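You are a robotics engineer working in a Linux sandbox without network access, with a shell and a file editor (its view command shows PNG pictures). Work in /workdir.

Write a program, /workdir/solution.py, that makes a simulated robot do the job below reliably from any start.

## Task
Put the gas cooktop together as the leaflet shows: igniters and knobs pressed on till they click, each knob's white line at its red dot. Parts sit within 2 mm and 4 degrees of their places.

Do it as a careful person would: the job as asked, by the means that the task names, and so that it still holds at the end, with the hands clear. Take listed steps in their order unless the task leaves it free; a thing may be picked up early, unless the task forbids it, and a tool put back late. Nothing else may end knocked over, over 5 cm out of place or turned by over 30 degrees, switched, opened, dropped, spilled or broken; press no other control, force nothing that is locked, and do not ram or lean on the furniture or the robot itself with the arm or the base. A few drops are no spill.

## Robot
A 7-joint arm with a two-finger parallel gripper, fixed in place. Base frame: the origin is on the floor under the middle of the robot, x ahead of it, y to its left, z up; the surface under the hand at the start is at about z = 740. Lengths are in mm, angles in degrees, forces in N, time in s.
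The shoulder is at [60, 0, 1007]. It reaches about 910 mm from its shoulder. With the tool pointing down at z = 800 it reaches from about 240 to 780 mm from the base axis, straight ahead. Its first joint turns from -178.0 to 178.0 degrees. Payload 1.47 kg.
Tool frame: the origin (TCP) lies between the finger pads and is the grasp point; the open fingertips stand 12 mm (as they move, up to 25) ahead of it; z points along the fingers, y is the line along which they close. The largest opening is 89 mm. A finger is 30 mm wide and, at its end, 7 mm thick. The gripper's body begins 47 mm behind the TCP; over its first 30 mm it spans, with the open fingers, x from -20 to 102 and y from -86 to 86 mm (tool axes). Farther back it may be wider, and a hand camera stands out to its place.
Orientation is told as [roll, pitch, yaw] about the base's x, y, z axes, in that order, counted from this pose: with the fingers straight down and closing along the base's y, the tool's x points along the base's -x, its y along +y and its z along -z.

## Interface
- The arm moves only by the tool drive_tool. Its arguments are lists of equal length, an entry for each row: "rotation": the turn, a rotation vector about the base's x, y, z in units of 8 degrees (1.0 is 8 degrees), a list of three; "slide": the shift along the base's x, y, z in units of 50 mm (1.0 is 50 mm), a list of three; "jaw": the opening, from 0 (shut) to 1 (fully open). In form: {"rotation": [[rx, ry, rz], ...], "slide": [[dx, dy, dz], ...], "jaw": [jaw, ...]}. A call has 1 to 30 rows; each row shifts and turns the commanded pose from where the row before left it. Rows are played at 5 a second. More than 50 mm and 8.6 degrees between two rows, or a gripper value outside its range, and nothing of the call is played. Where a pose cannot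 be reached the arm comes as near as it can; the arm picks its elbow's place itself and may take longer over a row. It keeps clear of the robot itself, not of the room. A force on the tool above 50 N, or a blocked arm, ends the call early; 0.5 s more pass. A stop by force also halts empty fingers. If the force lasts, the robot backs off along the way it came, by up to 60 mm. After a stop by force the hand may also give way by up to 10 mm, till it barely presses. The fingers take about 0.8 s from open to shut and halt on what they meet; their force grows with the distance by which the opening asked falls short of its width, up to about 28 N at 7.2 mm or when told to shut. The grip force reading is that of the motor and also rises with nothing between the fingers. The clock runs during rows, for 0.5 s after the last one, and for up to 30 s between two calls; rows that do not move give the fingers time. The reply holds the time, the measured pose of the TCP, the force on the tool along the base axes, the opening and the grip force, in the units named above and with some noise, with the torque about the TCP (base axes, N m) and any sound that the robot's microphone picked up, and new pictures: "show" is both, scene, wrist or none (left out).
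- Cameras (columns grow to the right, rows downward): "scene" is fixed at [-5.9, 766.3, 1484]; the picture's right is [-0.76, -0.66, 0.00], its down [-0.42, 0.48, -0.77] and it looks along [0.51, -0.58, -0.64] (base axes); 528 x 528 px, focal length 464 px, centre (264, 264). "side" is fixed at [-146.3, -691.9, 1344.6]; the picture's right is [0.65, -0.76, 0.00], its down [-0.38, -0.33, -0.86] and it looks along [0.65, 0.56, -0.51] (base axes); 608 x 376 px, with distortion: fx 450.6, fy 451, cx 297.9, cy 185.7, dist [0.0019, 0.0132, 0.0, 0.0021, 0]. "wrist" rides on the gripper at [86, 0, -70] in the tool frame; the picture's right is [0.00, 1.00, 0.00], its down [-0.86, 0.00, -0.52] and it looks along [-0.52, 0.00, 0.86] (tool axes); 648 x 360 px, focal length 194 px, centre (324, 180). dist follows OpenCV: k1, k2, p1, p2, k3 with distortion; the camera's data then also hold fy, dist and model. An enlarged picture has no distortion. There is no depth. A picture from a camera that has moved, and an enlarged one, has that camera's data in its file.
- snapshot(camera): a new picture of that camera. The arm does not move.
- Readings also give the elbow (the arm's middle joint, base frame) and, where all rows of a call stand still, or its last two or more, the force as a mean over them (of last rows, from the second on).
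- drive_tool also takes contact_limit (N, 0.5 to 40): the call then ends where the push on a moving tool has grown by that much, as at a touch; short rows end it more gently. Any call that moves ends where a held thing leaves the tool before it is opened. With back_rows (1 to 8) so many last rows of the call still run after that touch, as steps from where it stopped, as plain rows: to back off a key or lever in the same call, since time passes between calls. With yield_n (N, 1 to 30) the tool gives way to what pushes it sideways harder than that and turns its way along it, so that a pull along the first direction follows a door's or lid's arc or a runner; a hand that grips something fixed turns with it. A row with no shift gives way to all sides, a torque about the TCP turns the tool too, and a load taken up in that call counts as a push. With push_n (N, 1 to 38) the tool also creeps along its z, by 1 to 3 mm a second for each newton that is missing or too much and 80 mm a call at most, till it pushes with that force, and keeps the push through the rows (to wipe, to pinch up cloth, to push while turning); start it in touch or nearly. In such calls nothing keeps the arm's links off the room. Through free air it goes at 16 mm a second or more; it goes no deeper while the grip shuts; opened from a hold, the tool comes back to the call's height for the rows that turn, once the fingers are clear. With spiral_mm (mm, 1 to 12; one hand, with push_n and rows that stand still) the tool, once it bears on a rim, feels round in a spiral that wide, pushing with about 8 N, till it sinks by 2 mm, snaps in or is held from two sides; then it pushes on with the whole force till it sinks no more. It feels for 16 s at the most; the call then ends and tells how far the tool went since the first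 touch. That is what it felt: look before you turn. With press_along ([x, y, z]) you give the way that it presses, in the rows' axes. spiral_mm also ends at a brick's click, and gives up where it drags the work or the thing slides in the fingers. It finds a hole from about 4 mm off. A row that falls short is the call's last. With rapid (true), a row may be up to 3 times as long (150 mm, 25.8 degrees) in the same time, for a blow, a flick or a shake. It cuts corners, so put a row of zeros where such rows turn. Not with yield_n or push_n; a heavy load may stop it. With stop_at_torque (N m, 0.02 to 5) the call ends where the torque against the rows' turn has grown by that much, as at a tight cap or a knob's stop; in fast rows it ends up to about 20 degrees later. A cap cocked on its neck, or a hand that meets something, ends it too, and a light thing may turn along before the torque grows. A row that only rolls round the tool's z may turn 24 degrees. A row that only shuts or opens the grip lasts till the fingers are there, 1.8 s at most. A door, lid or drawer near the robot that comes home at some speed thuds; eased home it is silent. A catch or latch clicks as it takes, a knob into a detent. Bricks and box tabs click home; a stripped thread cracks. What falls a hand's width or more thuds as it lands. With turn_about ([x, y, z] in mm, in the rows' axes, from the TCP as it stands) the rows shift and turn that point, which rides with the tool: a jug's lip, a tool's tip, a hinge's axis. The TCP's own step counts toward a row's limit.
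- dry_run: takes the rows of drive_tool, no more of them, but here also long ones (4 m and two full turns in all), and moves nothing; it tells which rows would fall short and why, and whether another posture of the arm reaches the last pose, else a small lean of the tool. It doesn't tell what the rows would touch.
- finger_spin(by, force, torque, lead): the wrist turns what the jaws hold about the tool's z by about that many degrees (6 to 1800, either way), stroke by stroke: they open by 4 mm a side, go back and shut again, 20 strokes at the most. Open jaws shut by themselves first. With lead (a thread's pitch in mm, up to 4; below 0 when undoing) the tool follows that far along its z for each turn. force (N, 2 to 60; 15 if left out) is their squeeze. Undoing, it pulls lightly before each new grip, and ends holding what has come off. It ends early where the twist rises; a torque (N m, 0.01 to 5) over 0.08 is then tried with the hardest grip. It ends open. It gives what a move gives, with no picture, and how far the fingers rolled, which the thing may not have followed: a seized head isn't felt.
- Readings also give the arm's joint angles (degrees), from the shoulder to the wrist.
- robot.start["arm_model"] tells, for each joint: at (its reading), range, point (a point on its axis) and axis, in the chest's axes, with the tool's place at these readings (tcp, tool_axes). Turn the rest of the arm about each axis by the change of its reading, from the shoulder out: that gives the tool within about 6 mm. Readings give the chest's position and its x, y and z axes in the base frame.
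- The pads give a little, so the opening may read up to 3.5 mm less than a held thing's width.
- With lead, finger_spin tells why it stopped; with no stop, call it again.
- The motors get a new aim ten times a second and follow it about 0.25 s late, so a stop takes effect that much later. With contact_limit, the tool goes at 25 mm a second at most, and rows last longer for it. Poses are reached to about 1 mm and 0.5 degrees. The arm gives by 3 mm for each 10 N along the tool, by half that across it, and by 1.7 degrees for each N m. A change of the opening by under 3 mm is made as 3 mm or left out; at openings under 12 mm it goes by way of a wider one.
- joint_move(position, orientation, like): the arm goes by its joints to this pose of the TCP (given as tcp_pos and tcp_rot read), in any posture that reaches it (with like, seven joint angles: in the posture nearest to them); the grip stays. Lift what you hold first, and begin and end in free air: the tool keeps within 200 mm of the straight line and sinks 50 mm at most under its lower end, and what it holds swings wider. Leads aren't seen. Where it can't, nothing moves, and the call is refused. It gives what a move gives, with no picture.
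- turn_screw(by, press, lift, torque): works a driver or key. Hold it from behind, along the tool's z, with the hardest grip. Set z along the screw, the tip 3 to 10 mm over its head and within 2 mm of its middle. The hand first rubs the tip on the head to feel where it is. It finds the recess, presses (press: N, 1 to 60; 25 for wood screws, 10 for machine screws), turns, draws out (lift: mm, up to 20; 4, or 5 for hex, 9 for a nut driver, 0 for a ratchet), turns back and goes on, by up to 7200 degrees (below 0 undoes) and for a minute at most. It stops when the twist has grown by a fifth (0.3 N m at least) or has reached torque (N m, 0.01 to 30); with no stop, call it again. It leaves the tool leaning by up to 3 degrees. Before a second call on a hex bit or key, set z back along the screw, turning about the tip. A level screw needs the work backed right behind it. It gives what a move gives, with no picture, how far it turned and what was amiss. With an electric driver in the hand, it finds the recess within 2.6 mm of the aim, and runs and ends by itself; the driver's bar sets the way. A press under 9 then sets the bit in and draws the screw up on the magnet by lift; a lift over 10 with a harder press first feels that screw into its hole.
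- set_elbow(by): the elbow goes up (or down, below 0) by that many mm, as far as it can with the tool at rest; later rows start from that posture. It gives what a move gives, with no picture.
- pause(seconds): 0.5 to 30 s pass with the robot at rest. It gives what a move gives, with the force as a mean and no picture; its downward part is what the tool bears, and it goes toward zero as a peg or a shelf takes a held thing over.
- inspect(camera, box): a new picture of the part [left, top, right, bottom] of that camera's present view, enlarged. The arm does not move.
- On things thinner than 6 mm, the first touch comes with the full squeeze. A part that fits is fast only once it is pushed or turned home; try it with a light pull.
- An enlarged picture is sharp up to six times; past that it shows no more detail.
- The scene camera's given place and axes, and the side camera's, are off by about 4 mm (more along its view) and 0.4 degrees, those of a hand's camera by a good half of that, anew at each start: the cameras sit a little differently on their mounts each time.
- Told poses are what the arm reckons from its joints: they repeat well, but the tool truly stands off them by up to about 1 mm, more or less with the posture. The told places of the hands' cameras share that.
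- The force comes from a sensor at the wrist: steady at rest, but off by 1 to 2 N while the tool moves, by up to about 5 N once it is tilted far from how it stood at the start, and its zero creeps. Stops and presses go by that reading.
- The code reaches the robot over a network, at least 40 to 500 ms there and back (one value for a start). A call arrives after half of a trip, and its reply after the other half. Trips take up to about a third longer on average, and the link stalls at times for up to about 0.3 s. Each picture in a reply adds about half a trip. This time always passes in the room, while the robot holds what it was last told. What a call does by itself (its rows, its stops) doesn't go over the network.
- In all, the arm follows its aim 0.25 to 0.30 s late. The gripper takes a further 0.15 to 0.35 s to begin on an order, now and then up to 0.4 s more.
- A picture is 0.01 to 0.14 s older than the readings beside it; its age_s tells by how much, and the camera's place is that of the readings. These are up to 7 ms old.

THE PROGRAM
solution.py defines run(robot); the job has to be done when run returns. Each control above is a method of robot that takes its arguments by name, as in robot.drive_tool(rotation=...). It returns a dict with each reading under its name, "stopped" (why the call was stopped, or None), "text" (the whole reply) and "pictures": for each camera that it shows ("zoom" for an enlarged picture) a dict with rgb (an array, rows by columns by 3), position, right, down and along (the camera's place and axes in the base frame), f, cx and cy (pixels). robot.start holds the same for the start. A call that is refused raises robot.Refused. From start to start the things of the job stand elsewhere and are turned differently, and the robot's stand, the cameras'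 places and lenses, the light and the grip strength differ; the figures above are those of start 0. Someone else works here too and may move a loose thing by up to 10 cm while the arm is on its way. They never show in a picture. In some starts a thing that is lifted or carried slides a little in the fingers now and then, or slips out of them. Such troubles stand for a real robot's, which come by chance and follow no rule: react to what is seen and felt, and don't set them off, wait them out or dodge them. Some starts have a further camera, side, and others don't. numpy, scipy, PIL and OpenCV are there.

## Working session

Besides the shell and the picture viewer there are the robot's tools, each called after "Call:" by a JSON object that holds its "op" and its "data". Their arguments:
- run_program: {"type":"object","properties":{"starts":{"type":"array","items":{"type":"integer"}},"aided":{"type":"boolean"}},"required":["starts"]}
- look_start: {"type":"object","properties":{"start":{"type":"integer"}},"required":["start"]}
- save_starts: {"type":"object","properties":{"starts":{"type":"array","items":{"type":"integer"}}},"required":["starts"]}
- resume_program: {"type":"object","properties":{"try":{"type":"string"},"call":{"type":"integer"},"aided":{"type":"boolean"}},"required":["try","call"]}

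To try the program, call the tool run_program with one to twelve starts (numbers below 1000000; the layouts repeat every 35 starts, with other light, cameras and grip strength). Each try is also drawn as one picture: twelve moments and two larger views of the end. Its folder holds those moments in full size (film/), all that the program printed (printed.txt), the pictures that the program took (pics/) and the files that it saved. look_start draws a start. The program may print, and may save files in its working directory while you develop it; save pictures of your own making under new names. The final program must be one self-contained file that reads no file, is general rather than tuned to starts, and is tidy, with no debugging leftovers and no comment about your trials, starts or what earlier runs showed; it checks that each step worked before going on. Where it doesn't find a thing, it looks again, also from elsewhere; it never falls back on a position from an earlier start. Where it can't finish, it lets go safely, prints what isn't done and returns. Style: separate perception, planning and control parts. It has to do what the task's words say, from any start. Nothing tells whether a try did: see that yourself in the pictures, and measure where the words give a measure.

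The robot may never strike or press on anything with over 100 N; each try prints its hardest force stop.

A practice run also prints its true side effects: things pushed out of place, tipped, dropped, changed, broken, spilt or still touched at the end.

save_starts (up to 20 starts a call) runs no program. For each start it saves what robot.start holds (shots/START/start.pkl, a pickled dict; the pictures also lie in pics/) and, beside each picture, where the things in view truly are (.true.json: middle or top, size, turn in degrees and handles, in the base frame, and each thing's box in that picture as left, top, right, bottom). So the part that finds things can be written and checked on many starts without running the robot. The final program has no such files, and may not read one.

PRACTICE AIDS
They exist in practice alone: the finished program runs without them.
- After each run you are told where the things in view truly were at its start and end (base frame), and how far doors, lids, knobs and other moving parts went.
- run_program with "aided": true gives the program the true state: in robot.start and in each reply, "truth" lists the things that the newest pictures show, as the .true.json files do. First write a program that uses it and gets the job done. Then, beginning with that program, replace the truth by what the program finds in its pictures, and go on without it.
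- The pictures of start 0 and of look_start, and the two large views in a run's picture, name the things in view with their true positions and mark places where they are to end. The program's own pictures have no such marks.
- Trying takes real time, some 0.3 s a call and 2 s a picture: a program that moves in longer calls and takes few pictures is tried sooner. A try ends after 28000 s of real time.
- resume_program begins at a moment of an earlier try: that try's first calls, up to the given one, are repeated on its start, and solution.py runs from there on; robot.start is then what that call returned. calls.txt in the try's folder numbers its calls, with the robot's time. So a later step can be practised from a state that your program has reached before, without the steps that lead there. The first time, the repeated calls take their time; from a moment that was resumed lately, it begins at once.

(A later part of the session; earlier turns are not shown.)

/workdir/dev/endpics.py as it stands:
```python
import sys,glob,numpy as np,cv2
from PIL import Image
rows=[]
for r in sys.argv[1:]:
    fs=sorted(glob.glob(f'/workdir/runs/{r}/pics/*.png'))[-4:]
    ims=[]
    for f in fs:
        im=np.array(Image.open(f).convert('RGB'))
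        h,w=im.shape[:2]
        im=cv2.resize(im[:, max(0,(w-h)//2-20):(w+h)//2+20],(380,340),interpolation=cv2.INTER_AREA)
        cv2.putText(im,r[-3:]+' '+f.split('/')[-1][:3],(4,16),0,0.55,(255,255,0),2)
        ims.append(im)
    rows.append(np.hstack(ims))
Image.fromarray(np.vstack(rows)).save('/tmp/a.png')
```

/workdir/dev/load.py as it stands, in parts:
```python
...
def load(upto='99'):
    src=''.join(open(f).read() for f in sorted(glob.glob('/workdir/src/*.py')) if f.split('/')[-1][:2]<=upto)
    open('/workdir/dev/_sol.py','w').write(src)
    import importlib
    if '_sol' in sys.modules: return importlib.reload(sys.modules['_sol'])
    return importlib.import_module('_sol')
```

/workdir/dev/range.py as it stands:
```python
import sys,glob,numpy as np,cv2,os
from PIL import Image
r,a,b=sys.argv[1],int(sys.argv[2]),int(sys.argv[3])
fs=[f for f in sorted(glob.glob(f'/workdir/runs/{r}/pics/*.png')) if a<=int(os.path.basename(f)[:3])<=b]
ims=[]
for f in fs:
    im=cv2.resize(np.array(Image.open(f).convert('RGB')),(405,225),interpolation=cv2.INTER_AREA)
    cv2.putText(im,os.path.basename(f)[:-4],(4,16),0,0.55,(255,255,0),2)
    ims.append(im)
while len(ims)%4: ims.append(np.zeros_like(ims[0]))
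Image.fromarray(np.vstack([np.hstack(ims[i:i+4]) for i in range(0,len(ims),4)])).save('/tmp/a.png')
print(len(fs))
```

Call:
{"op": "run_program", "data": {"starts": [189,190,191,192,193,194,195,196,197,198,199,200]}}

```text
start 189: the program ran to its end; ended at 923 s after 522 calls; force stops 0; side effects: none; picture: runs/082_start189/film.png
truly, at the start (base frame, mm): large burner base middle [501.0, 420.0, 749.0], turned -114.0 degrees; large burner crown middle [483.0, 546.0, 749.0], turned 89.0 degrees; large burner cap middle [357.0, 431.0, 747.0], turned 74.0 degrees; pan support middle [672.0, 427.0, 766.0], turned -94.0 degrees; knob seal middle [352.0, -216.0, 744.0], turned 10.0 degrees; knob collar middle [360.0, -88.0, 745.0], turned -30.0 degrees; small burner base middle [505.0, -311.0, 749.0], turned -61.0 degrees; small burner crown middle [381.0, -448.0, 749.0], turned 117.0 degrees; small burner cap middle [369.0, -306.0, 747.0], turned 52.0 degrees; pan support middle [696.0, -346.0, 766.0], turned -52.0 degrees; knob seal middle [356.0, 15.0, 744.0], turned 73.0 degrees; knob collar middle [490.0, -452.0, 745.0], turned -59.0 degrees; igniter middle [348.0, 136.0, 744.0], turned 177.0 degrees; burner knob middle [389.0, 347.0, 753.0], turned -64.0 degrees; igniter middle [371.0, 185.0, 744.0], turned -164.0 degrees; burner knob middle [367.0, 281.0, 753.0], turned 71.0 degrees
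truly, at the end (base frame, mm): large burner base middle [571.0, 192.0, 788.0], turned -90.0 degrees; large burner crown middle [570.0, 191.0, 799.0], turned 59.0 degrees; large burner cap middle [571.0, 192.0, 809.0], turned 34.0 degrees; pan support middle [570.0, 2.0, 805.0], turned -90.0 degrees; knob seal middle [510.0, -153.0, 783.0], turned 25.0 degrees; knob collar middle [511.0, -153.0, 784.0], turned -29.0 degrees; small burner base middle [571.0, 2.0, 788.0], turned -90.0 degrees; small burner crown middle [571.0, 2.0, 799.0], turned 168.0 degrees; small burner cap middle [570.0, 2.0, 809.0], turned 92.0 degrees; pan support middle [571.0, 192.0, 805.0], turned 0.0 degrees; knob seal middle [630.0, -153.0, 783.0], turned 63.0 degrees; knob collar middle [630.0, -152.0, 784.0], turned -16.0 degrees; igniter middle [604.0, 2.0, 795.0], turned 49.0 degrees; burner knob middle [510.0, -153.0, 802.0], turned -90.0 degrees; burner knob middle [630.0, -153.0, 802.0], turned -91.0 degrees; gas cooktop middle [570.0, 42.0, 770.0], turned -90.0 degrees
The cooktop is put together.

start 190: the program ran to its end; ended at 899 s after 514 calls; force stops 0; side effects: none; picture: runs/082_start190/film.png
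truly, at the start (base frame, mm): large burner base middle [420.0, 291.0, 749.0], turned -94.0 degrees; large burner crown middle [432.0, 413.0, 749.0], turned -29.0 degrees; large burner cap middle [528.0, 356.0, 747.0], turned 172.0 degrees; pan support middle [701.0, 359.0, 766.0], turned -92.0 degrees; knob seal middle [354.0, -71.0, 744.0], turned 110.0 degrees; knob collar middle [377.0, -195.0, 745.0], turned -101.0 degrees; small burner base middle [469.0, -388.0, 749.0], turned -97.0 degrees; small burner crown middle [394.0, -526.0, 749.0], turned -32.0 degrees; small burner cap middle [370.0, -388.0, 747.0], turned -178.0 degrees; pan support middle [695.0, -438.0, 766.0], turned -113.0 degrees; knob seal middle [368.0, -121.0, 744.0], turned 116.0 degrees; knob collar middle [342.0, -270.0, 745.0], turned 175.0 degrees; igniter middle [401.0, 45.0, 744.0], turned 144.0 degrees; burner knob middle [356.0, 183.0, 753.0], turned -77.0 degrees; igniter middle [400.0, -62.0, 744.0], turned 99.0 degrees; burner knob middle [369.0, 115.0, 753.0], turned -144.0 degrees
truly, at the end (base frame, mm): large burner base middle [571.0, 92.0, 788.0], turned -90.0 degrees; large burner crown middle [571.0, 92.0, 799.0], turned -70.0 degrees; large burner cap middle [570.0, 92.0, 809.0], turned 142.0 degrees; pan support middle [570.0, 93.0, 805.0], turned -90.0 degrees; knob seal middle [510.0, -253.0, 783.0], turned 144.0 degrees; knob collar middle [631.0, -254.0, 784.0], turned -91.0 degrees; small burner base middle [571.0, -98.0, 788.0], turned -90.0 degrees; small burner crown middle [570.0, -98.0, 799.0], turned 18.0 degrees; small burner cap middle [571.0, -98.0, 809.0], turned -138.0 degrees; pan support middle [570.0, -98.0, 805.0], turned -90.0 degrees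; knob seal middle [631.0, -253.0, 783.0], turned 115.0 degrees; knob collar middle [511.0, -253.0, 784.0], turned -175.0 degrees; burner knob middle [630.0, -253.0, 802.0], turned -90.0 degrees; igniter middle [610.0, 92.0, 795.0], turned 44.0 degrees; burner knob middle [510.0, -253.0, 802.0], turned -90.0 degrees; gas cooktop middle [570.0, -58.0, 770.0], turned -90.0 degrees
The cooktop is put together.

start 191: the program ran to its end; ended at 1177 s after 551 calls; force stops 0; side effects: none; picture: runs/082_start191/film.png
truly, at the start (base frame, mm): large burner base middle [496.0, 386.0, 749.0], turned -103.0 degrees; large burner crown middle [461.0, 503.0, 749.0], turned -93.0 degrees; large burner cap middle [368.0, 493.0, 747.0], turned 122.0 degrees; pan support middle [720.0, 445.0, 766.0], turned 15.0 degrees; knob seal middle [342.0, -20.0, 744.0], turned 150.0 degrees; knob collar middle [363.0, -104.0, 745.0], turned -84.0 degrees; small burner base middle [528.0, -347.0, 749.0], turned 26.0 degrees; small burner crown middle [419.0, -280.0, 749.0], turned -37.0 degrees; small burner cap middle [364.0, -364.0, 747.0], turned -153.0 degrees; pan support middle [751.0, -341.0, 766.0], turned -79.0 degrees; knob seal middle [344.0, -273.0, 744.0], turned -75.0 degrees; knob collar middle [363.0, -185.0, 745.0], turned -101.0 degrees; igniter middle [322.0, 155.0, 744.0], turned -151.0 degrees; burner knob middle [372.0, 358.0, 753.0], turned -159.0 degrees; igniter middle [388.0, -5.0, 744.0], turned 139.0 degrees; burner knob middle [367.0, 219.0, 753.0], turned -123.0 degrees
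truly, at the end (base frame, mm): large burner base middle [571.0, 192.0, 788.0], turned -91.0 degrees; large burner crown middle [571.0, 192.0, 799.0], turned -124.0 degrees; large burner cap middle [570.0, 192.0, 809.0], turned 78.0 degrees; pan support middle [571.0, 192.0, 805.0], turned 90.0 degrees; knob seal middle [630.0, -154.0, 783.0], turned 128.0 degrees; knob collar middle [629.0, -153.0, 784.0], turned -83.0 degrees; small burner base middle [570.0, 2.0, 788.0], turned -90.0 degrees; small burner crown middle [570.0, 1.0, 799.0], turned 2.0 degrees; small burner cap middle [570.0, 2.0, 809.0], turned -103.0 degrees; pan support middle [571.0, 1.0, 805.0], turned -90.0 degrees; knob seal middle [510.0, -153.0, 783.0], turned -56.0 degrees; knob collar middle [510.0, -153.0, 784.0], turned -91.0 degrees; igniter middle [610.0, 192.0, 795.0], turned 46.0 degrees; burner knob middle [510.0, -153.0, 802.0], turned -90.0 degrees; igniter middle [604.0, 2.0, 795.0], turned 60.0 degrees; burner knob middle [630.0, -153.0, 802.0], turned -89.0 degrees
pan support: it slipped out of the fingers
pan support: it has slid too far in the fingers
The cooktop is put together.

start 192: the program ran to its end; ended at 1135 s after 574 calls; force stops 0; side effects: none; picture: runs/082_start192/film.png
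truly, at the start (base frame, mm): large burner base middle [645.0, -58.0, 749.0], turned -133.0 degrees; large burner crown middle [660.0, 109.0, 749.0], turned -9.0 degrees; large burner cap middle [472.0, 25.0, 747.0], turned 126.0 degrees; pan support middle [793.0, -219.0, 766.0], turned 133.0 degrees; knob seal middle [271.0, -228.0, 744.0], turned -31.0 degrees; knob collar middle [183.0, -333.0, 745.0], turned -59.0 degrees; small burner base middle [29.0, -526.0, 749.0], turned -60.0 degrees; small burner crown middle [43.0, -689.0, 749.0], turned -14.0 degrees; small burner cap middle [130.0, -611.0, 747.0], turned -1.0 degrees; pan support middle [296.0, -811.0, 766.0], turned 112.0 degrees; knob seal middle [240.0, -270.0, 744.0], turned 61.0 degrees; knob collar middle [69.0, -430.0, 745.0], turned 41.0 degrees; igniter middle [323.0, -236.0, 744.0], turned -162.0 degrees; burner knob middle [446.0, -59.0, 753.0], turned -20.0 degrees; igniter middle [301.0, -175.0, 744.0], turned 174.0 degrees; burner knob middle [410.0, -129.0, 753.0], turned 171.0 degrees
truly, at the end (base frame, mm): large burner base middle [539.0, -268.0, 788.0], turned -135.0 degrees; large burner crown middle [539.0, -268.0, 799.0], turned -49.0 degrees; large burner cap middle [539.0, -268.0, 809.0], turned 96.0 degrees; pan support middle [539.0, -267.0, 805.0], turned 135.0 degrees; knob seal middle [337.0, -554.0, 783.0], turned -91.0 degrees; knob collar middle [253.0, -469.0, 784.0], turned -59.0 degrees; small burner base middle [404.0, -403.0, 788.0], turned -135.0 degrees; small burner crown middle [404.0, -402.0, 799.0], turned 37.0 degrees; small burner cap middle [404.0, -402.0, 809.0], turned 38.0 degrees; pan support middle [405.0, -402.0, 805.0], turned 135.0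 degrees; knob seal middle [253.0, -469.0, 783.0], turned 51.0 degrees; knob collar middle [338.0, -554.0, 784.0], turned 61.0 degrees; igniter middle [567.0, -296.0, 795.0], turned 74.0 degrees; burner knob middle [337.0, -554.0, 802.0], turned -135.0 degrees; igniter middle [429.0, -426.0, 795.0], turned -72.0 degrees; burner knob middle [252.0, -469.0, 802.0], turned -135.0 degrees
pan support: it has slid too far in the fingers
The cooktop is put together.

start 193: the program ran to its end; ended at 942 s after 542 calls; force stops 0; side effects: none; picture: runs/082_start193/film.png
truly, at the start (base frame, mm): large burner base middle [128.0, 536.0, 749.0], turned -56.0 degrees; large burner crown middle [39.0, 654.0, 749.0], turned -27.0 degrees; large burner cap middle [-29.0, 553.0, 747.0], turned 45.0 degrees; pan support middle [285.0, 751.0, 766.0], turned -39.0 degrees; knob seal middle [272.0, 187.0, 744.0], turned -5.0 degrees; knob collar middle [429.0, 89.0, 745.0], turned -9.0 degrees; small burner base middle [644.0, 63.0, 749.0], turned 18.0 degrees; small burner crown middle [734.0, -38.0, 749.0], turned 150.0 degrees; small burner cap middle [503.0, 9.0, 747.0], turned -59.0 degrees; pan support middle [820.0, 176.0, 766.0], turned -19.0 degrees; knob seal middle [358.0, 120.0, 744.0], turned 167.0 degrees; knob collar middle [684.0, -96.0, 745.0], turned -131.0 degrees; igniter middle [163.0, 285.0, 744.0], turned 15.0 degrees; burner knob middle [82.0, 425.0, 753.0], turned 113.0 degrees; igniter middle [234.0, 236.0, 744.0], turned 156.0 degrees; burner knob middle [207.0, 336.0, 753.0], turned -63.0 degrees
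truly, at the end (base frame, mm): large burner base middle [339.0, 469.0, 788.0], turned -45.0 degrees; large burner crown middle [338.0, 468.0, 799.0], turned -63.0 degrees; large burner cap middle [338.0, 469.0, 809.0], turned 5.0 degrees; pan support middle [473.0, 334.0, 805.0], turned -45.0 degrees; knob seal middle [540.0, 182.0, 783.0], turned -20.0 degrees; knob collar middle [625.0, 267.0, 784.0], turned 1.0 degrees; small burner base middle [473.0, 333.0, 788.0], turned -45.0 degrees; small burner crown middle [473.0, 334.0, 799.0], turned -170.0 degrees; small burner cap middle [473.0, 334.0, 809.0], turned -31.0 degrees; pan support middle [338.0, 468.0, 805.0], turned 135.0 degrees; knob seal middle [625.0, 267.0, 783.0], turned 160.0 degrees; knob collar middle [540.0, 183.0, 784.0], turned -101.0 degrees; igniter middle [366.0, 496.0, 795.0], turned 134.0 degrees; burner knob middle [624.0, 267.0, 802.0], turned -45.0 degrees; igniter middle [496.0, 358.0, 795.0], turned -49.0 degrees; burner knob middle [540.0, 182.0, 802.0], turned -45.0 degrees
large burner crown: it slipped out of the fingers
small burner cap: it slipped out of the fingers
The cooktop is put together.

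start 194: the program ran to its end; ended at 873 s after 504 calls; force stops 0; side effects: none; picture: runs/082_start194/film.png
truly, at the start (base frame, mm): large burner base middle [196.0, 606.0, 749.0], turned 127.0 degrees; large burner crown middle [113.0, 689.0, 749.0], turned -138.0 degrees; large burner cap middle [147.0, 499.0, 747.0], turned 49.0 degrees; pan support middle [294.0, 756.0, 766.0], turned -50.0 degrees; knob seal middle [308.0, 230.0, 744.0], turned -46.0 degrees; knob collar middle [415.0, 114.0, 745.0], turned -113.0 degrees; small burner base middle [656.0, 60.0, 749.0], turned 14.0 degrees; small burner crown middle [581.0, -65.0, 749.0], turned -122.0 degrees; small burner cap middle [731.0, -55.0, 747.0], turned -71.0 degrees; pan support middle [837.0, 151.0, 766.0], turned 121.0 degrees; knob seal middle [369.0, 181.0, 744.0], turned -130.0 degrees; knob collar middle [478.0, 40.0, 745.0], turned -53.0 degrees; igniter middle [239.0, 284.0, 765.0], turned -45.0 degrees; burner knob middle [77.0, 441.0, 753.0], turned 165.0 degrees; igniter middle [210.0, 243.0, 744.0], turned 46.0 degrees; burner knob middle [179.0, 362.0, 753.0], turned -166.0 degrees
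truly, at the end (base frame, mm): large burner base middle [339.0, 469.0, 788.0], turned -45.0 degrees; large burner crown middle [338.0, 469.0, 799.0], turned -168.0 degrees; large burner cap middle [338.0, 468.0, 809.0], turned 20.0 degrees; pan support middle [339.0, 469.0, 805.0], turned 45.0 degrees; knob seal middle [540.0, 182.0, 783.0], turned 4.0 degrees; knob collar middle [539.0, 182.0, 784.0], turned -103.0 degrees; small burner base middle [473.0, 334.0, 788.0], turned -45.0 degrees; small burner crown middle [473.0, 334.0, 799.0], turned -85.0 degrees; small burner cap middle [472.0, 334.0, 809.0], turned -30.0 degrees; pan support middle [473.0, 334.0, 805.0], turned 45.0 degrees; knob seal middle [624.0, 267.0, 783.0], turned -147.0 degrees; knob collar middle [624.0, 268.0, 784.0], turned -34.0 degrees; igniter middle [496.0, 358.0, 795.0], turned -65.0 degrees; burner knob middle [624.0, 267.0, 802.0], turned -45.0 degrees; igniter middle [366.0, 496.0, 795.0], turned 103.0 degrees; burner knob middle [540.0, 182.0, 802.0], turned -45.0 degrees
The cooktop is put together.

start 195: the program ran to its end; ended at 989 s after 567 calls; force stops 0; side effects: none; picture: runs/082_start195/film.png
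truly, at the start (base frame, mm): large burner base middle [58.0, 615.0, 749.0], turned -65.0 degrees; large burner crown middle [-121.0, 648.0, 749.0], turned -12.0 degrees; large burner cap middle [-48.0, 552.0, 747.0], turned -132.0 degrees; pan support middle [161.0, 772.0, 766.0], turned -26.0 degrees; knob seal middle [232.0, 291.0, 744.0], turned -81.0 degrees; knob collar middle [360.0, 145.0, 745.0], turned -12.0 degrees; small burner base middle [542.0, 109.0, 749.0], turned 52.0 degrees; small burner crown middle [673.0, 49.0, 749.0], turned 47.0 degrees; small burner cap middle [542.0, -41.0, 747.0], turned -141.0 degrees; pan support middle [766.0, 245.0, 766.0], turned -171.0 degrees; knob seal middle [280.0, 198.0, 744.0], turned -63.0 degrees; knob collar middle [422.0, 77.0, 745.0], turned -162.0 degrees; igniter middle [183.0, 378.0, 744.0], turned 117.0 degrees; burner knob middle [-10.0, 481.0, 753.0], turned -63.0 degrees; igniter middle [168.0, 310.0, 744.0], turned 58.0 degrees; burner knob middle [100.0, 420.0, 753.0], turned -46.0 degrees
truly, at the end (base frame, mm): large burner base middle [276.0, 547.0, 788.0], turned -45.0 degrees; large burner crown middle [276.0, 547.0, 799.0], turned -52.0 degrees; large burner cap middle [276.0, 547.0, 809.0], turned -172.0 degrees; pan support middle [410.0, 413.0, 805.0], turned -45.0 degrees; knob seal middle [562.0, 345.0, 783.0], turned -172.0 degrees; knob collar middle [477.0, 260.0, 784.0], turned -2.0 degrees; small burner base middle [410.0, 413.0, 788.0], turned -45.0 degrees; small burner crown middle [410.0, 412.0, 799.0], turned 87.0 degrees; small burner cap middle [409.0, 412.0, 809.0], turned -91.0 degrees; pan support middle [276.0, 548.0, 805.0], turned -135.0 degrees; knob seal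 middle [477.0, 260.0, 783.0], turned -72.0 degrees; knob collar middle [562.0, 346.0, 784.0], turned -133.0 degrees; igniter middle [434.0, 436.0, 795.0], turned 49.0 degrees; burner knob middle [561.0, 345.0, 802.0], turned -45.0 degrees; igniter middle [304.0, 575.0, 795.0], turned 112.0 degrees; burner knob middle [477.0, 260.0, 802.0], turned -45.0 degrees
igniter: the fingers did not get hold of it
igniter: there was no room to grip it
The cooktop is put together.

start 196: the program ran to its end; ended at 904 s after 526 calls; force stops 0; side effects: none; picture: runs/082_start196/film.png
truly, at the start (base frame, mm): large burner base middle [518.0, 390.0, 749.0], turned 95.0 degrees; large burner crown middle [494.0, 531.0, 749.0], turned 114.0 degrees; large burner cap middle [402.0, 391.0, 747.0], turned -161.0 degrees; pan support middle [708.0, 428.0, 766.0], turned 65.0 degrees; knob seal middle [355.0, -214.0, 744.0], turned -80.0 degrees; knob collar middle [365.0, -148.0, 745.0], turned 123.0 degrees; small burner base middle [566.0, -292.0, 749.0], turned -76.0 degrees; small burner crown middle [596.0, -416.0, 749.0], turned 43.0 degrees; small burner cap middle [391.0, -284.0, 747.0], turned 43.0 degrees; pan support middle [790.0, -332.0, 766.0], turned 161.0 degrees; knob seal middle [371.0, 40.0, 744.0], turned -66.0 degrees; knob collar middle [436.0, -392.0, 745.0], turned -51.0 degrees; igniter middle [318.0, 212.0, 744.0], turned -36.0 degrees; burner knob middle [355.0, 297.0, 753.0], turned -98.0 degrees; igniter middle [337.0, 92.0, 744.0], turned -155.0 degrees; burner knob middle [379.0, 212.0, 753.0], turned -151.0 degrees
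truly, at the end (base frame, mm): large burner base middle [570.0, 192.0, 788.0], turned -90.0 degrees; large burner crown middle [570.0, 192.0, 799.0], turned 84.0 degrees; large burner cap middle [570.0, 192.0, 809.0], turned 169.0 degrees; pan support middle [571.0, 191.0, 805.0], turned 90.0 degrees; knob seal middle [630.0, -153.0, 783.0], turned -55.0 degrees; knob collar middle [511.0, -153.0, 784.0], turned 133.0 degrees; small burner base middle [571.0, 2.0, 788.0], turned -90.0 degrees; small burner crown middle [570.0, 2.0, 799.0], turned 83.0 degrees; small burner cap middle [570.0, 2.0, 809.0], turned 83.0 degrees; pan support middle [570.0, 2.0, 805.0], turned -90.0 degrees; knob seal middle [510.0, -153.0, 783.0], turned -163.0 degrees; knob collar middle [630.0, -153.0, 784.0], turned -21.0 degrees; igniter middle [604.0, 2.0, 795.0], turned 80.0 degrees; burner knob middle [630.0, -153.0, 802.0], turned -90.0 degrees; igniter middle [610.0, 192.0, 795.0], turned 99.0 degrees; burner knob middle [510.0, -153.0, 802.0], turned -90.0 degrees
knob seal: it slipped out of the fingers
The cooktop is put together.

start 197: the program ran to its end; ended at 1159 s after 616 calls; force stops 0; side effects: none; picture: runs/082_start197/film.png
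truly, at the start (base frame, mm): large burner base middle [561.0, 313.0, 749.0], turned 85.0 degrees; large burner crown middle [426.0, 391.0, 749.0], turned -157.0 degrees; large burner cap middle [420.0, 260.0, 747.0], turned -15.0 degrees; pan support middle [762.0, 357.0, 766.0], turned -130.0 degrees; knob seal middle [332.0, -1.0, 744.0], turned 140.0 degrees; knob collar middle [346.0, -155.0, 745.0], turned -49.0 degrees; small burner base middle [529.0, -387.0, 749.0], turned -65.0 degrees; small burner crown middle [510.0, -504.0, 749.0], turned -24.0 degrees; small burner cap middle [393.0, -549.0, 747.0], turned -24.0 degrees; pan support middle [737.0, -459.0, 766.0], turned 62.0 degrees; knob seal middle [343.0, -69.0, 744.0], turned -21.0 degrees; knob collar middle [370.0, -247.0, 745.0], turned -93.0 degrees; igniter middle [320.0, 22.0, 744.0], turned -10.0 degrees; burner knob middle [370.0, 162.0, 753.0], turned -39.0 degrees; igniter middle [370.0, -13.0, 765.0], turned -90.0 degrees; burner knob middle [367.0, 90.0, 753.0], turned 84.0 degrees
truly, at the end (base frame, mm): large burner base middle [571.0, 91.0, 788.0], turned -90.0 degrees; large burner crown middle [571.0, 91.0, 799.0], turned 161.0 degrees; large burner cap middle [570.0, 91.0, 809.0], turned -45.0 degrees; pan support middle [571.0, 93.0, 805.0], turned -90.0 degrees; knob seal middle [630.0, -253.0, 783.0], turned 116.0 degrees; knob collar middle [510.0, -252.0, 784.0], turned -50.0 degrees; small burner base middle [571.0, -99.0, 788.0], turned -90.0 degrees; small burner crown middle [570.0, -99.0, 799.0], turned 17.0 degrees; small burner cap middle [570.0, -99.0, 809.0], turned 26.0 degrees; pan support middle [571.0, -99.0, 805.0], turned 90.0 degrees; knob seal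 middle [511.0, -253.0, 783.0], turned -74.0 degrees; knob collar middle [630.0, -253.0, 784.0], turned -73.0 degrees; igniter middle [610.0, 92.0, 795.0], turned 26.0 degrees; burner knob middle [630.0, -253.0, 802.0], turned -90.0 degrees; igniter middle [604.0, -98.0, 795.0], turned -100.0 degrees; burner knob middle [510.0, -253.0, 802.0], turned -90.0 degrees
large burner base: it slipped out of the fingers
large burner base: it slipped out of the fingers
large burner crown: it slipped out of the fingers
pan support: it has slid too far in the fingers
The cooktop is put together.

start 198: the program ran to its end; ended at 1122 s after 529 calls; force stops 0; side effects: none; picture: runs/082_start198/film.png
truly, at the start (base frame, mm): large burner base middle [166.0, 571.0, 749.0], turned -44.0 degrees; large burner crown middle [-6.0, 544.0, 749.0], turned -180.0 degrees; large burner cap middle [95.0, 660.0, 747.0], turned 102.0 degrees; pan support middle [311.0, 769.0, 766.0], turned -146.0 degrees; knob seal middle [275.0, 196.0, 744.0], turned 33.0 degrees; knob collar middle [337.0, 171.0, 745.0], turned -40.0 degrees; small burner base middle [661.0, 85.0, 749.0], turned -12.0 degrees; small burner crown middle [730.0, 5.0, 749.0], turned -131.0 degrees; small burner cap middle [590.0, -73.0, 747.0], turned -44.0 degrees; pan support middle [816.0, 198.0, 766.0], turned 128.0 degrees; knob seal middle [461.0, 66.0, 744.0], turned 38.0 degrees; knob collar middle [691.0, -109.0, 745.0], turned -142.0 degrees; igniter middle [227.0, 250.0, 744.0], turned 76.0 degrees; burner knob middle [150.0, 351.0, 753.0], turned 63.0 degrees; igniter middle [229.0, 209.0, 744.0], turned 159.0 degrees; burner knob middle [181.0, 300.0, 753.0], turned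 133.0 degrees
truly, at the end (base frame, mm): large burner base middle [338.0, 469.0, 788.0], turned -45.0 degrees; large burner crown middle [338.0, 468.0, 799.0], turned 140.0 degrees; large burner cap middle [338.0, 468.0, 809.0], turned 72.0 degrees; pan support middle [473.0, 334.0, 805.0], turned 135.0 degrees; knob seal middle [540.0, 182.0, 783.0], turned 13.0 degrees; knob collar middle [624.0, 267.0, 784.0], turned -50.0 degrees; small burner base middle [473.0, 334.0, 788.0], turned -45.0 degrees; small burner crown middle [473.0, 335.0, 799.0], turned -101.0 degrees; small burner cap middle [473.0, 335.0, 809.0], turned -3.0 degrees; pan support middle [338.0, 469.0, 805.0], turned -135.0 degrees; knob seal middle [624.0, 267.0, 783.0], turned 59.0 degrees; knob collar middle [540.0, 182.0, 784.0], turned -112.0 degrees; igniter middle [496.0, 358.0, 795.0], turned 6.0 degrees; burner knob middle [624.0, 267.0, 802.0], turned -45.0 degrees; igniter middle [366.0, 496.0, 795.0], turned 117.0 degrees; burner knob middle [540.0, 182.0, 802.0], turned -45.0 degrees
The cooktop is put together.

start 199: the program ran to its end; ended at 1070 s after 579 calls; force stops 0; side effects: none; picture: runs/082_start199/film.png
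truly, at the start (base frame, mm): large burner base middle [648.0, -62.0, 749.0], turned 169.0 degrees; large burner crown middle [760.0, 21.0, 749.0], turned 26.0 degrees; large burner cap middle [567.0, 70.0, 747.0], turned -84.0 degrees; pan support middle [807.0, -193.0, 766.0], turned -162.0 degrees; knob seal middle [267.0, -212.0, 744.0], turned 89.0 degrees; knob collar middle [187.0, -334.0, 745.0], turned -55.0 degrees; small burner base middle [112.0, -599.0, 749.0], turned -133.0 degrees; small burner crown middle [37.0, -660.0, 749.0], turned -101.0 degrees; small burner cap middle [68.0, -505.0, 747.0], turned -124.0 degrees; pan support middle [284.0, -781.0, 766.0], turned -161.0 degrees; knob seal middle [-41.0, -545.0, 744.0], turned 144.0 degrees; knob collar middle [96.0, -389.0, 745.0], turned 106.0 degrees; igniter middle [349.0, -209.0, 744.0], turned 40.0 degrees; burner knob middle [442.0, -48.0, 753.0], turned -109.0 degrees; igniter middle [346.0, -138.0, 744.0], turned 50.0 degrees; burner knob middle [403.0, -107.0, 753.0], turned 50.0 degrees
truly, at the end (base frame, mm): large burner base middle [540.0, -268.0, 788.0], turned -135.0 degrees; large burner crown middle [539.0, -268.0, 799.0], turned 13.0 degrees; large burner cap middle [539.0, -267.0, 809.0], turned -107.0 degrees; pan support middle [539.0, -268.0, 805.0], turned 135.0 degrees; knob seal middle [337.0, -554.0, 783.0], turned 50.0 degrees; knob collar middle [253.0, -469.0, 784.0], turned -55.0 degrees; small burner base middle [404.0, -402.0, 788.0], turned -135.0 degrees; small burner crown middle [405.0, -402.0, 799.0], turned -50.0 degrees; small burner cap middle [404.0, -402.0, 809.0], turned -80.0 degrees; pan support middle [404.0, -402.0, 805.0], turned 135.0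 degrees; knob seal middle [252.0, -469.0, 783.0], turned -175.0 degrees; knob collar middle [337.0, -554.0, 784.0], turned 126.0 degrees; burner knob middle [337.0, -554.0, 802.0], turned -135.0 degrees; igniter middle [567.0, -296.0, 795.0], turned -46.0 degrees; burner knob middle [252.0, -469.0, 802.0], turned -135.0 degrees; gas cooktop middle [433.0, -373.0, 770.0], turned -135.0 degrees
large burner crown: it slipped out of the fingers
large burner crown: it slipped out of the fingers
large burner cap: it slipped out of the fingers
small burner cap: it slipped out of the fingers
The cooktop is put together.

start 200: the program ran to its end; ended at 1046 s after 576 calls; force stops 0; side effects: none; picture: runs/082_start200/film.png
truly, at the start (base frame, mm): large burner base middle [533.0, 372.0, 749.0], turned -101.0 degrees; large burner crown middle [482.0, 501.0, 749.0], turned 114.0 degrees; large burner cap middle [377.0, 367.0, 747.0], turned -134.0 degrees; pan support middle [746.0, 447.0, 766.0], turned -2.0 degrees; knob seal middle [389.0, 11.0, 744.0], turned 160.0 degrees; knob collar middle [368.0, -69.0, 745.0], turned 50.0 degrees; small burner base middle [491.0, -320.0, 749.0], turned -155.0 degrees; small burner crown middle [506.0, -437.0, 749.0], turned -45.0 degrees; small burner cap middle [381.0, -449.0, 747.0], turned -68.0 degrees; pan support middle [715.0, -325.0, 766.0], turned 102.0 degrees; knob seal middle [320.0, -1.0, 744.0], turned 0.0 degrees; knob collar middle [374.0, -157.0, 745.0], turned -8.0 degrees; igniter middle [348.0, 66.0, 744.0], turned 179.0 degrees; burner knob middle [368.0, 282.0, 753.0], turned -55.0 degrees; igniter middle [396.0, 94.0, 744.0], turned -56.0 degrees; burner knob middle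 [377.0, 186.0, 753.0], turned -117.0 degrees
truly, at the end (base frame, mm): large burner base middle [570.0, 192.0, 788.0], turned -90.0 degrees; large burner crown middle [570.0, 191.0, 799.0], turned 83.0 degrees; large burner cap middle [570.0, 191.0, 809.0], turned -163.0 degrees; pan support middle [570.0, 193.0, 805.0], turned 90.0 degrees; knob seal middle [629.0, -154.0, 783.0], turned 150.0 degrees; knob collar middle [511.0, -154.0, 784.0], turned 40.0 degrees; small burner base middle [571.0, 1.0, 788.0], turned -91.0 degrees; small burner crown middle [571.0, 1.0, 799.0], turned -5.0 degrees; small burner cap middle [571.0, 1.0, 809.0], turned -18.0 degrees; pan support middle [570.0, 2.0, 805.0], turned 90.0 degrees; knob seal middle [510.0, -153.0, 783.0], turned -20.0 degrees; knob collar middle [629.0, -154.0, 784.0], turned 12.0 degrees; igniter middle [604.0, 2.0, 795.0], turned 49.0 degrees; burner knob middle [510.0, -153.0, 802.0], turned -90.0 degrees; burner knob middle [630.0, -153.0, 802.0], turned -90.0 degrees; gas cooktop middle [570.0, 42.0, 770.0], turned -90.0 degrees
igniter: it does not lie as it was laid
igniter: it does not lie as it was laid
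pan support: it has slid too far in the fingers
The cooktop is put together.
```

```bash
cd /workdir; python dev/endpics.py 082_start189 082_start190 082_start199 082_start200; cat runs/08[02]_*/printed.txt | sed 's/large //g; s/small //g' | sort | uniq -c | sort -rn; echo; grep -l "slipped" runs/08[02]_*/printed.txt | wc -l; cmp solution.py dev/final_v4.py && echo same
```

```text
     24 The cooktop is put together.
      8 pan support: it has slid too far in the fingers
      4 burner crown: it slipped out of the fingers
      3 pan support: it slipped out of the fingers
      3 igniter: it does not lie as it was laid
      3 burner cap: it slipped out of the fingers
      2 knob seal: it slipped out of the fingers
      2 burner base: it slipped out of the fingers
      1 knob collar: it no longer shows where it lay
      1 igniter: there was no room to grip it
      1 igniter: the fingers did not get hold of it
      1 burner crown: the fingers did not get hold of it
      1 burner crown: it no longer shows where it lay
      1 burner cap: it no longer shows where it lay
      1 burner base: it no longer shows where it lay

7
same
```

View /tmp/a.png

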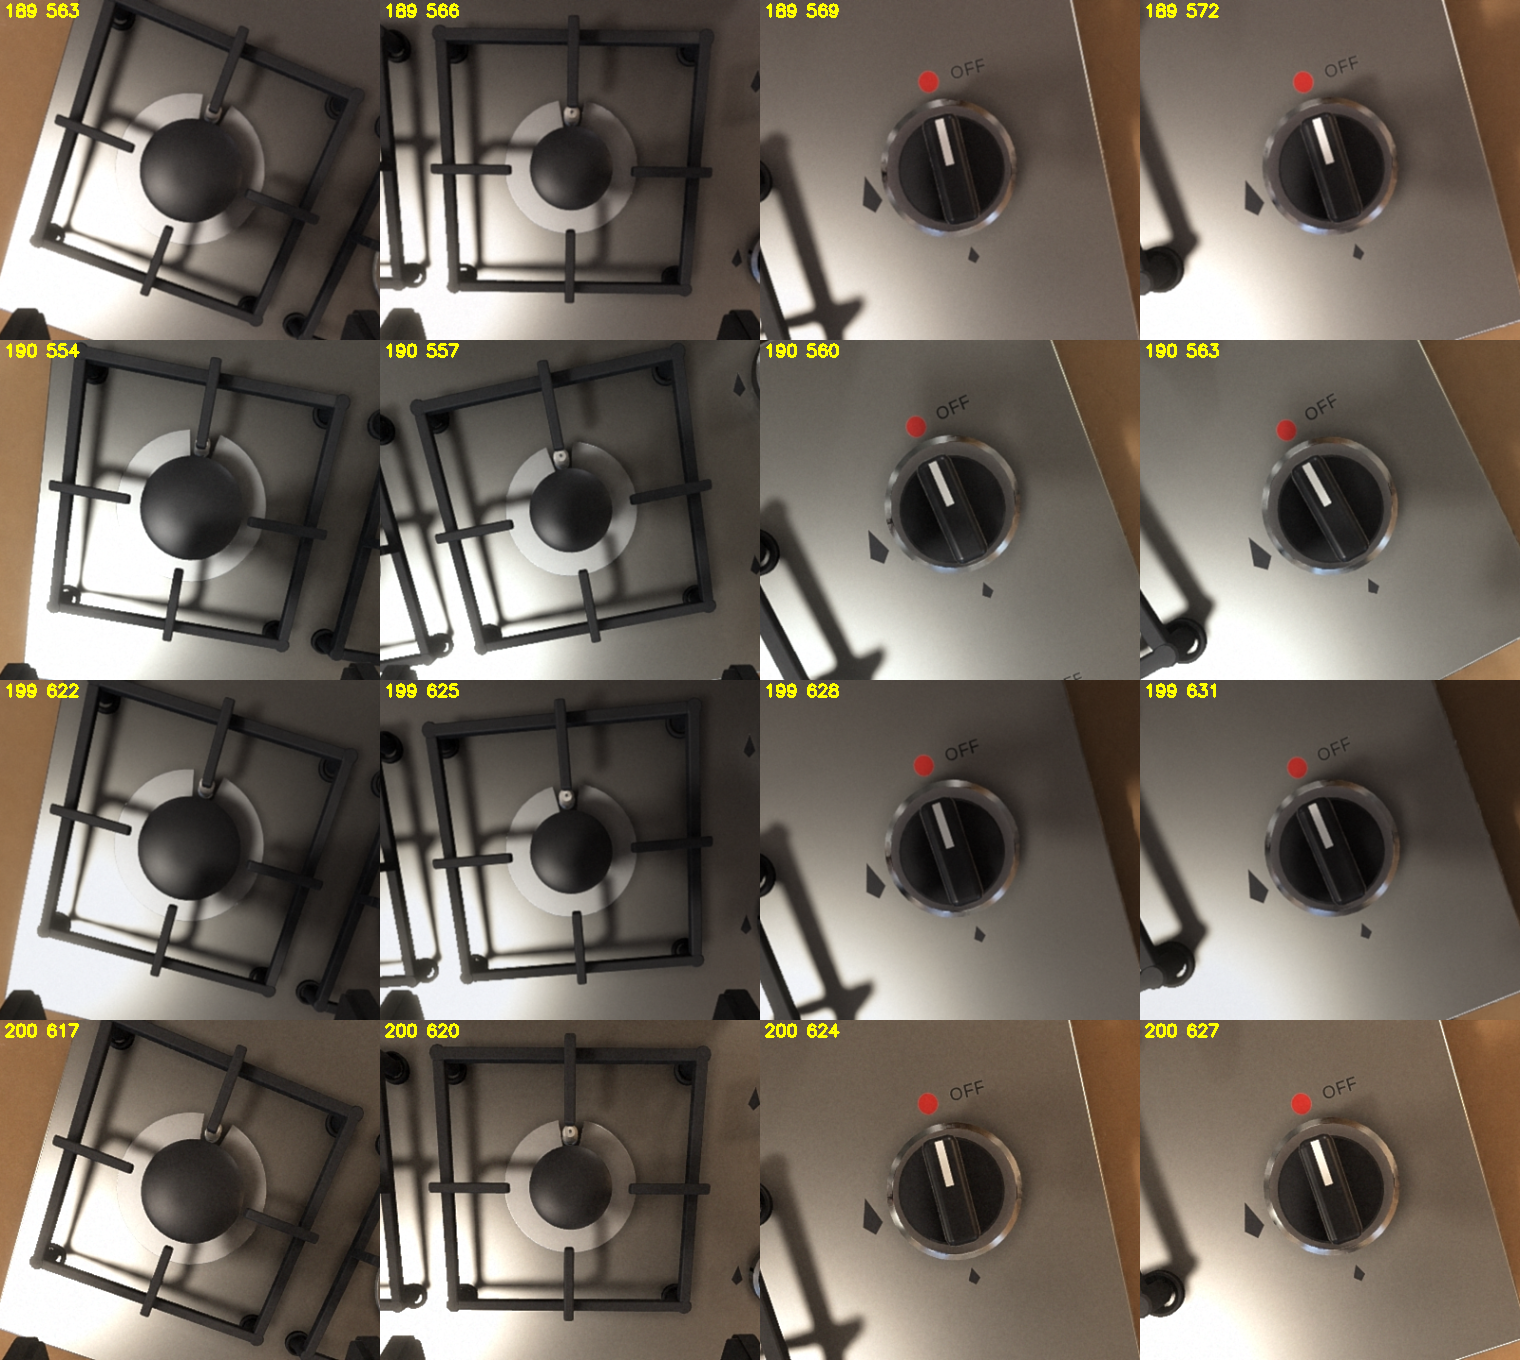

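```bash
cd /workdir; grep -h -o '"name": "gas cooktop"[^}]*' shots/20/pics/000_scene.true.json | cut -c1-160; python - <<'E'
import json
d=json.load(open('/workdir/shots/20/pics/000_scene.true.json'))
d=d if isinstance(d,list) else next(v for v in d.values() if isinstance(v,list))
print([t for t in d if 'cooktop' in t['name']])
E
python dev/range.py 082_start195 95 190
```

```text
[]
11
```

View /tmp/a.png

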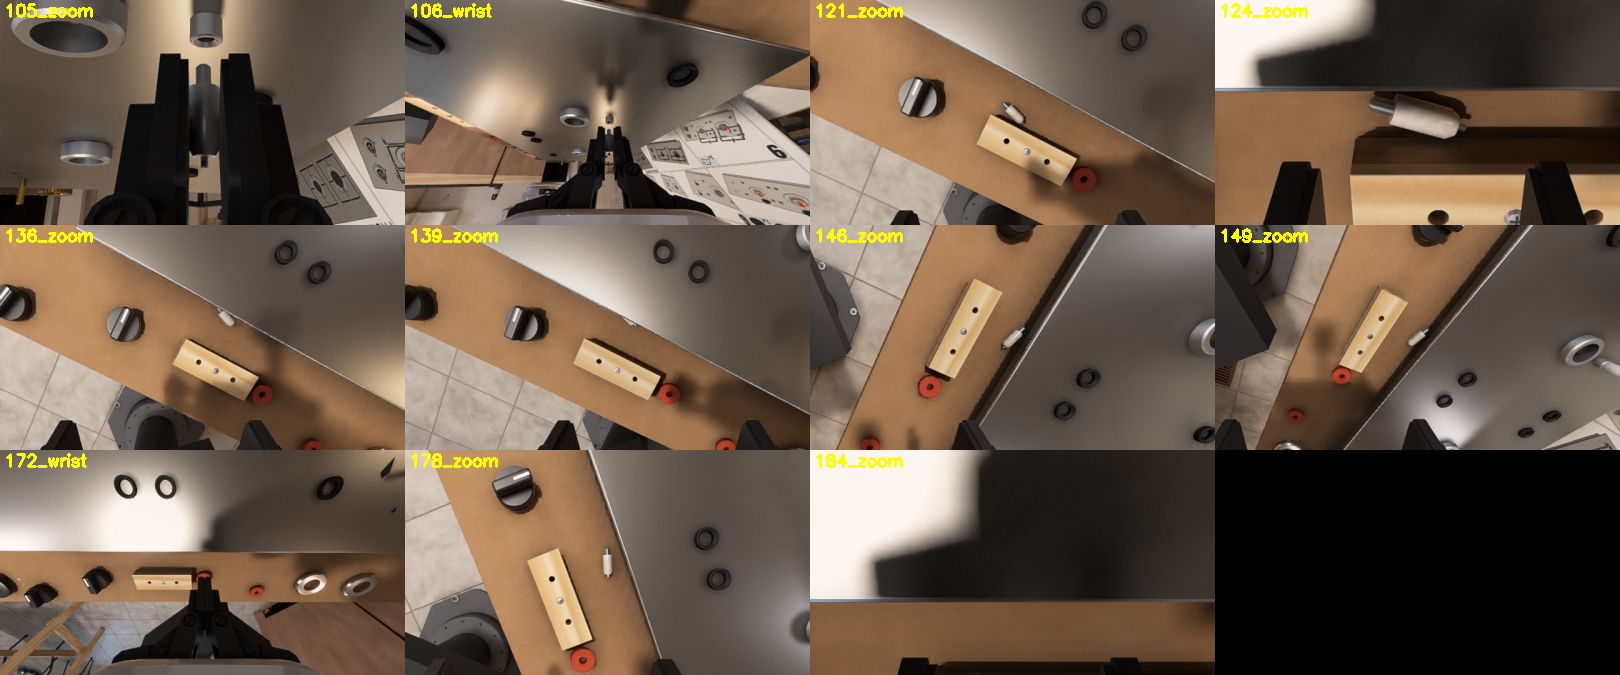

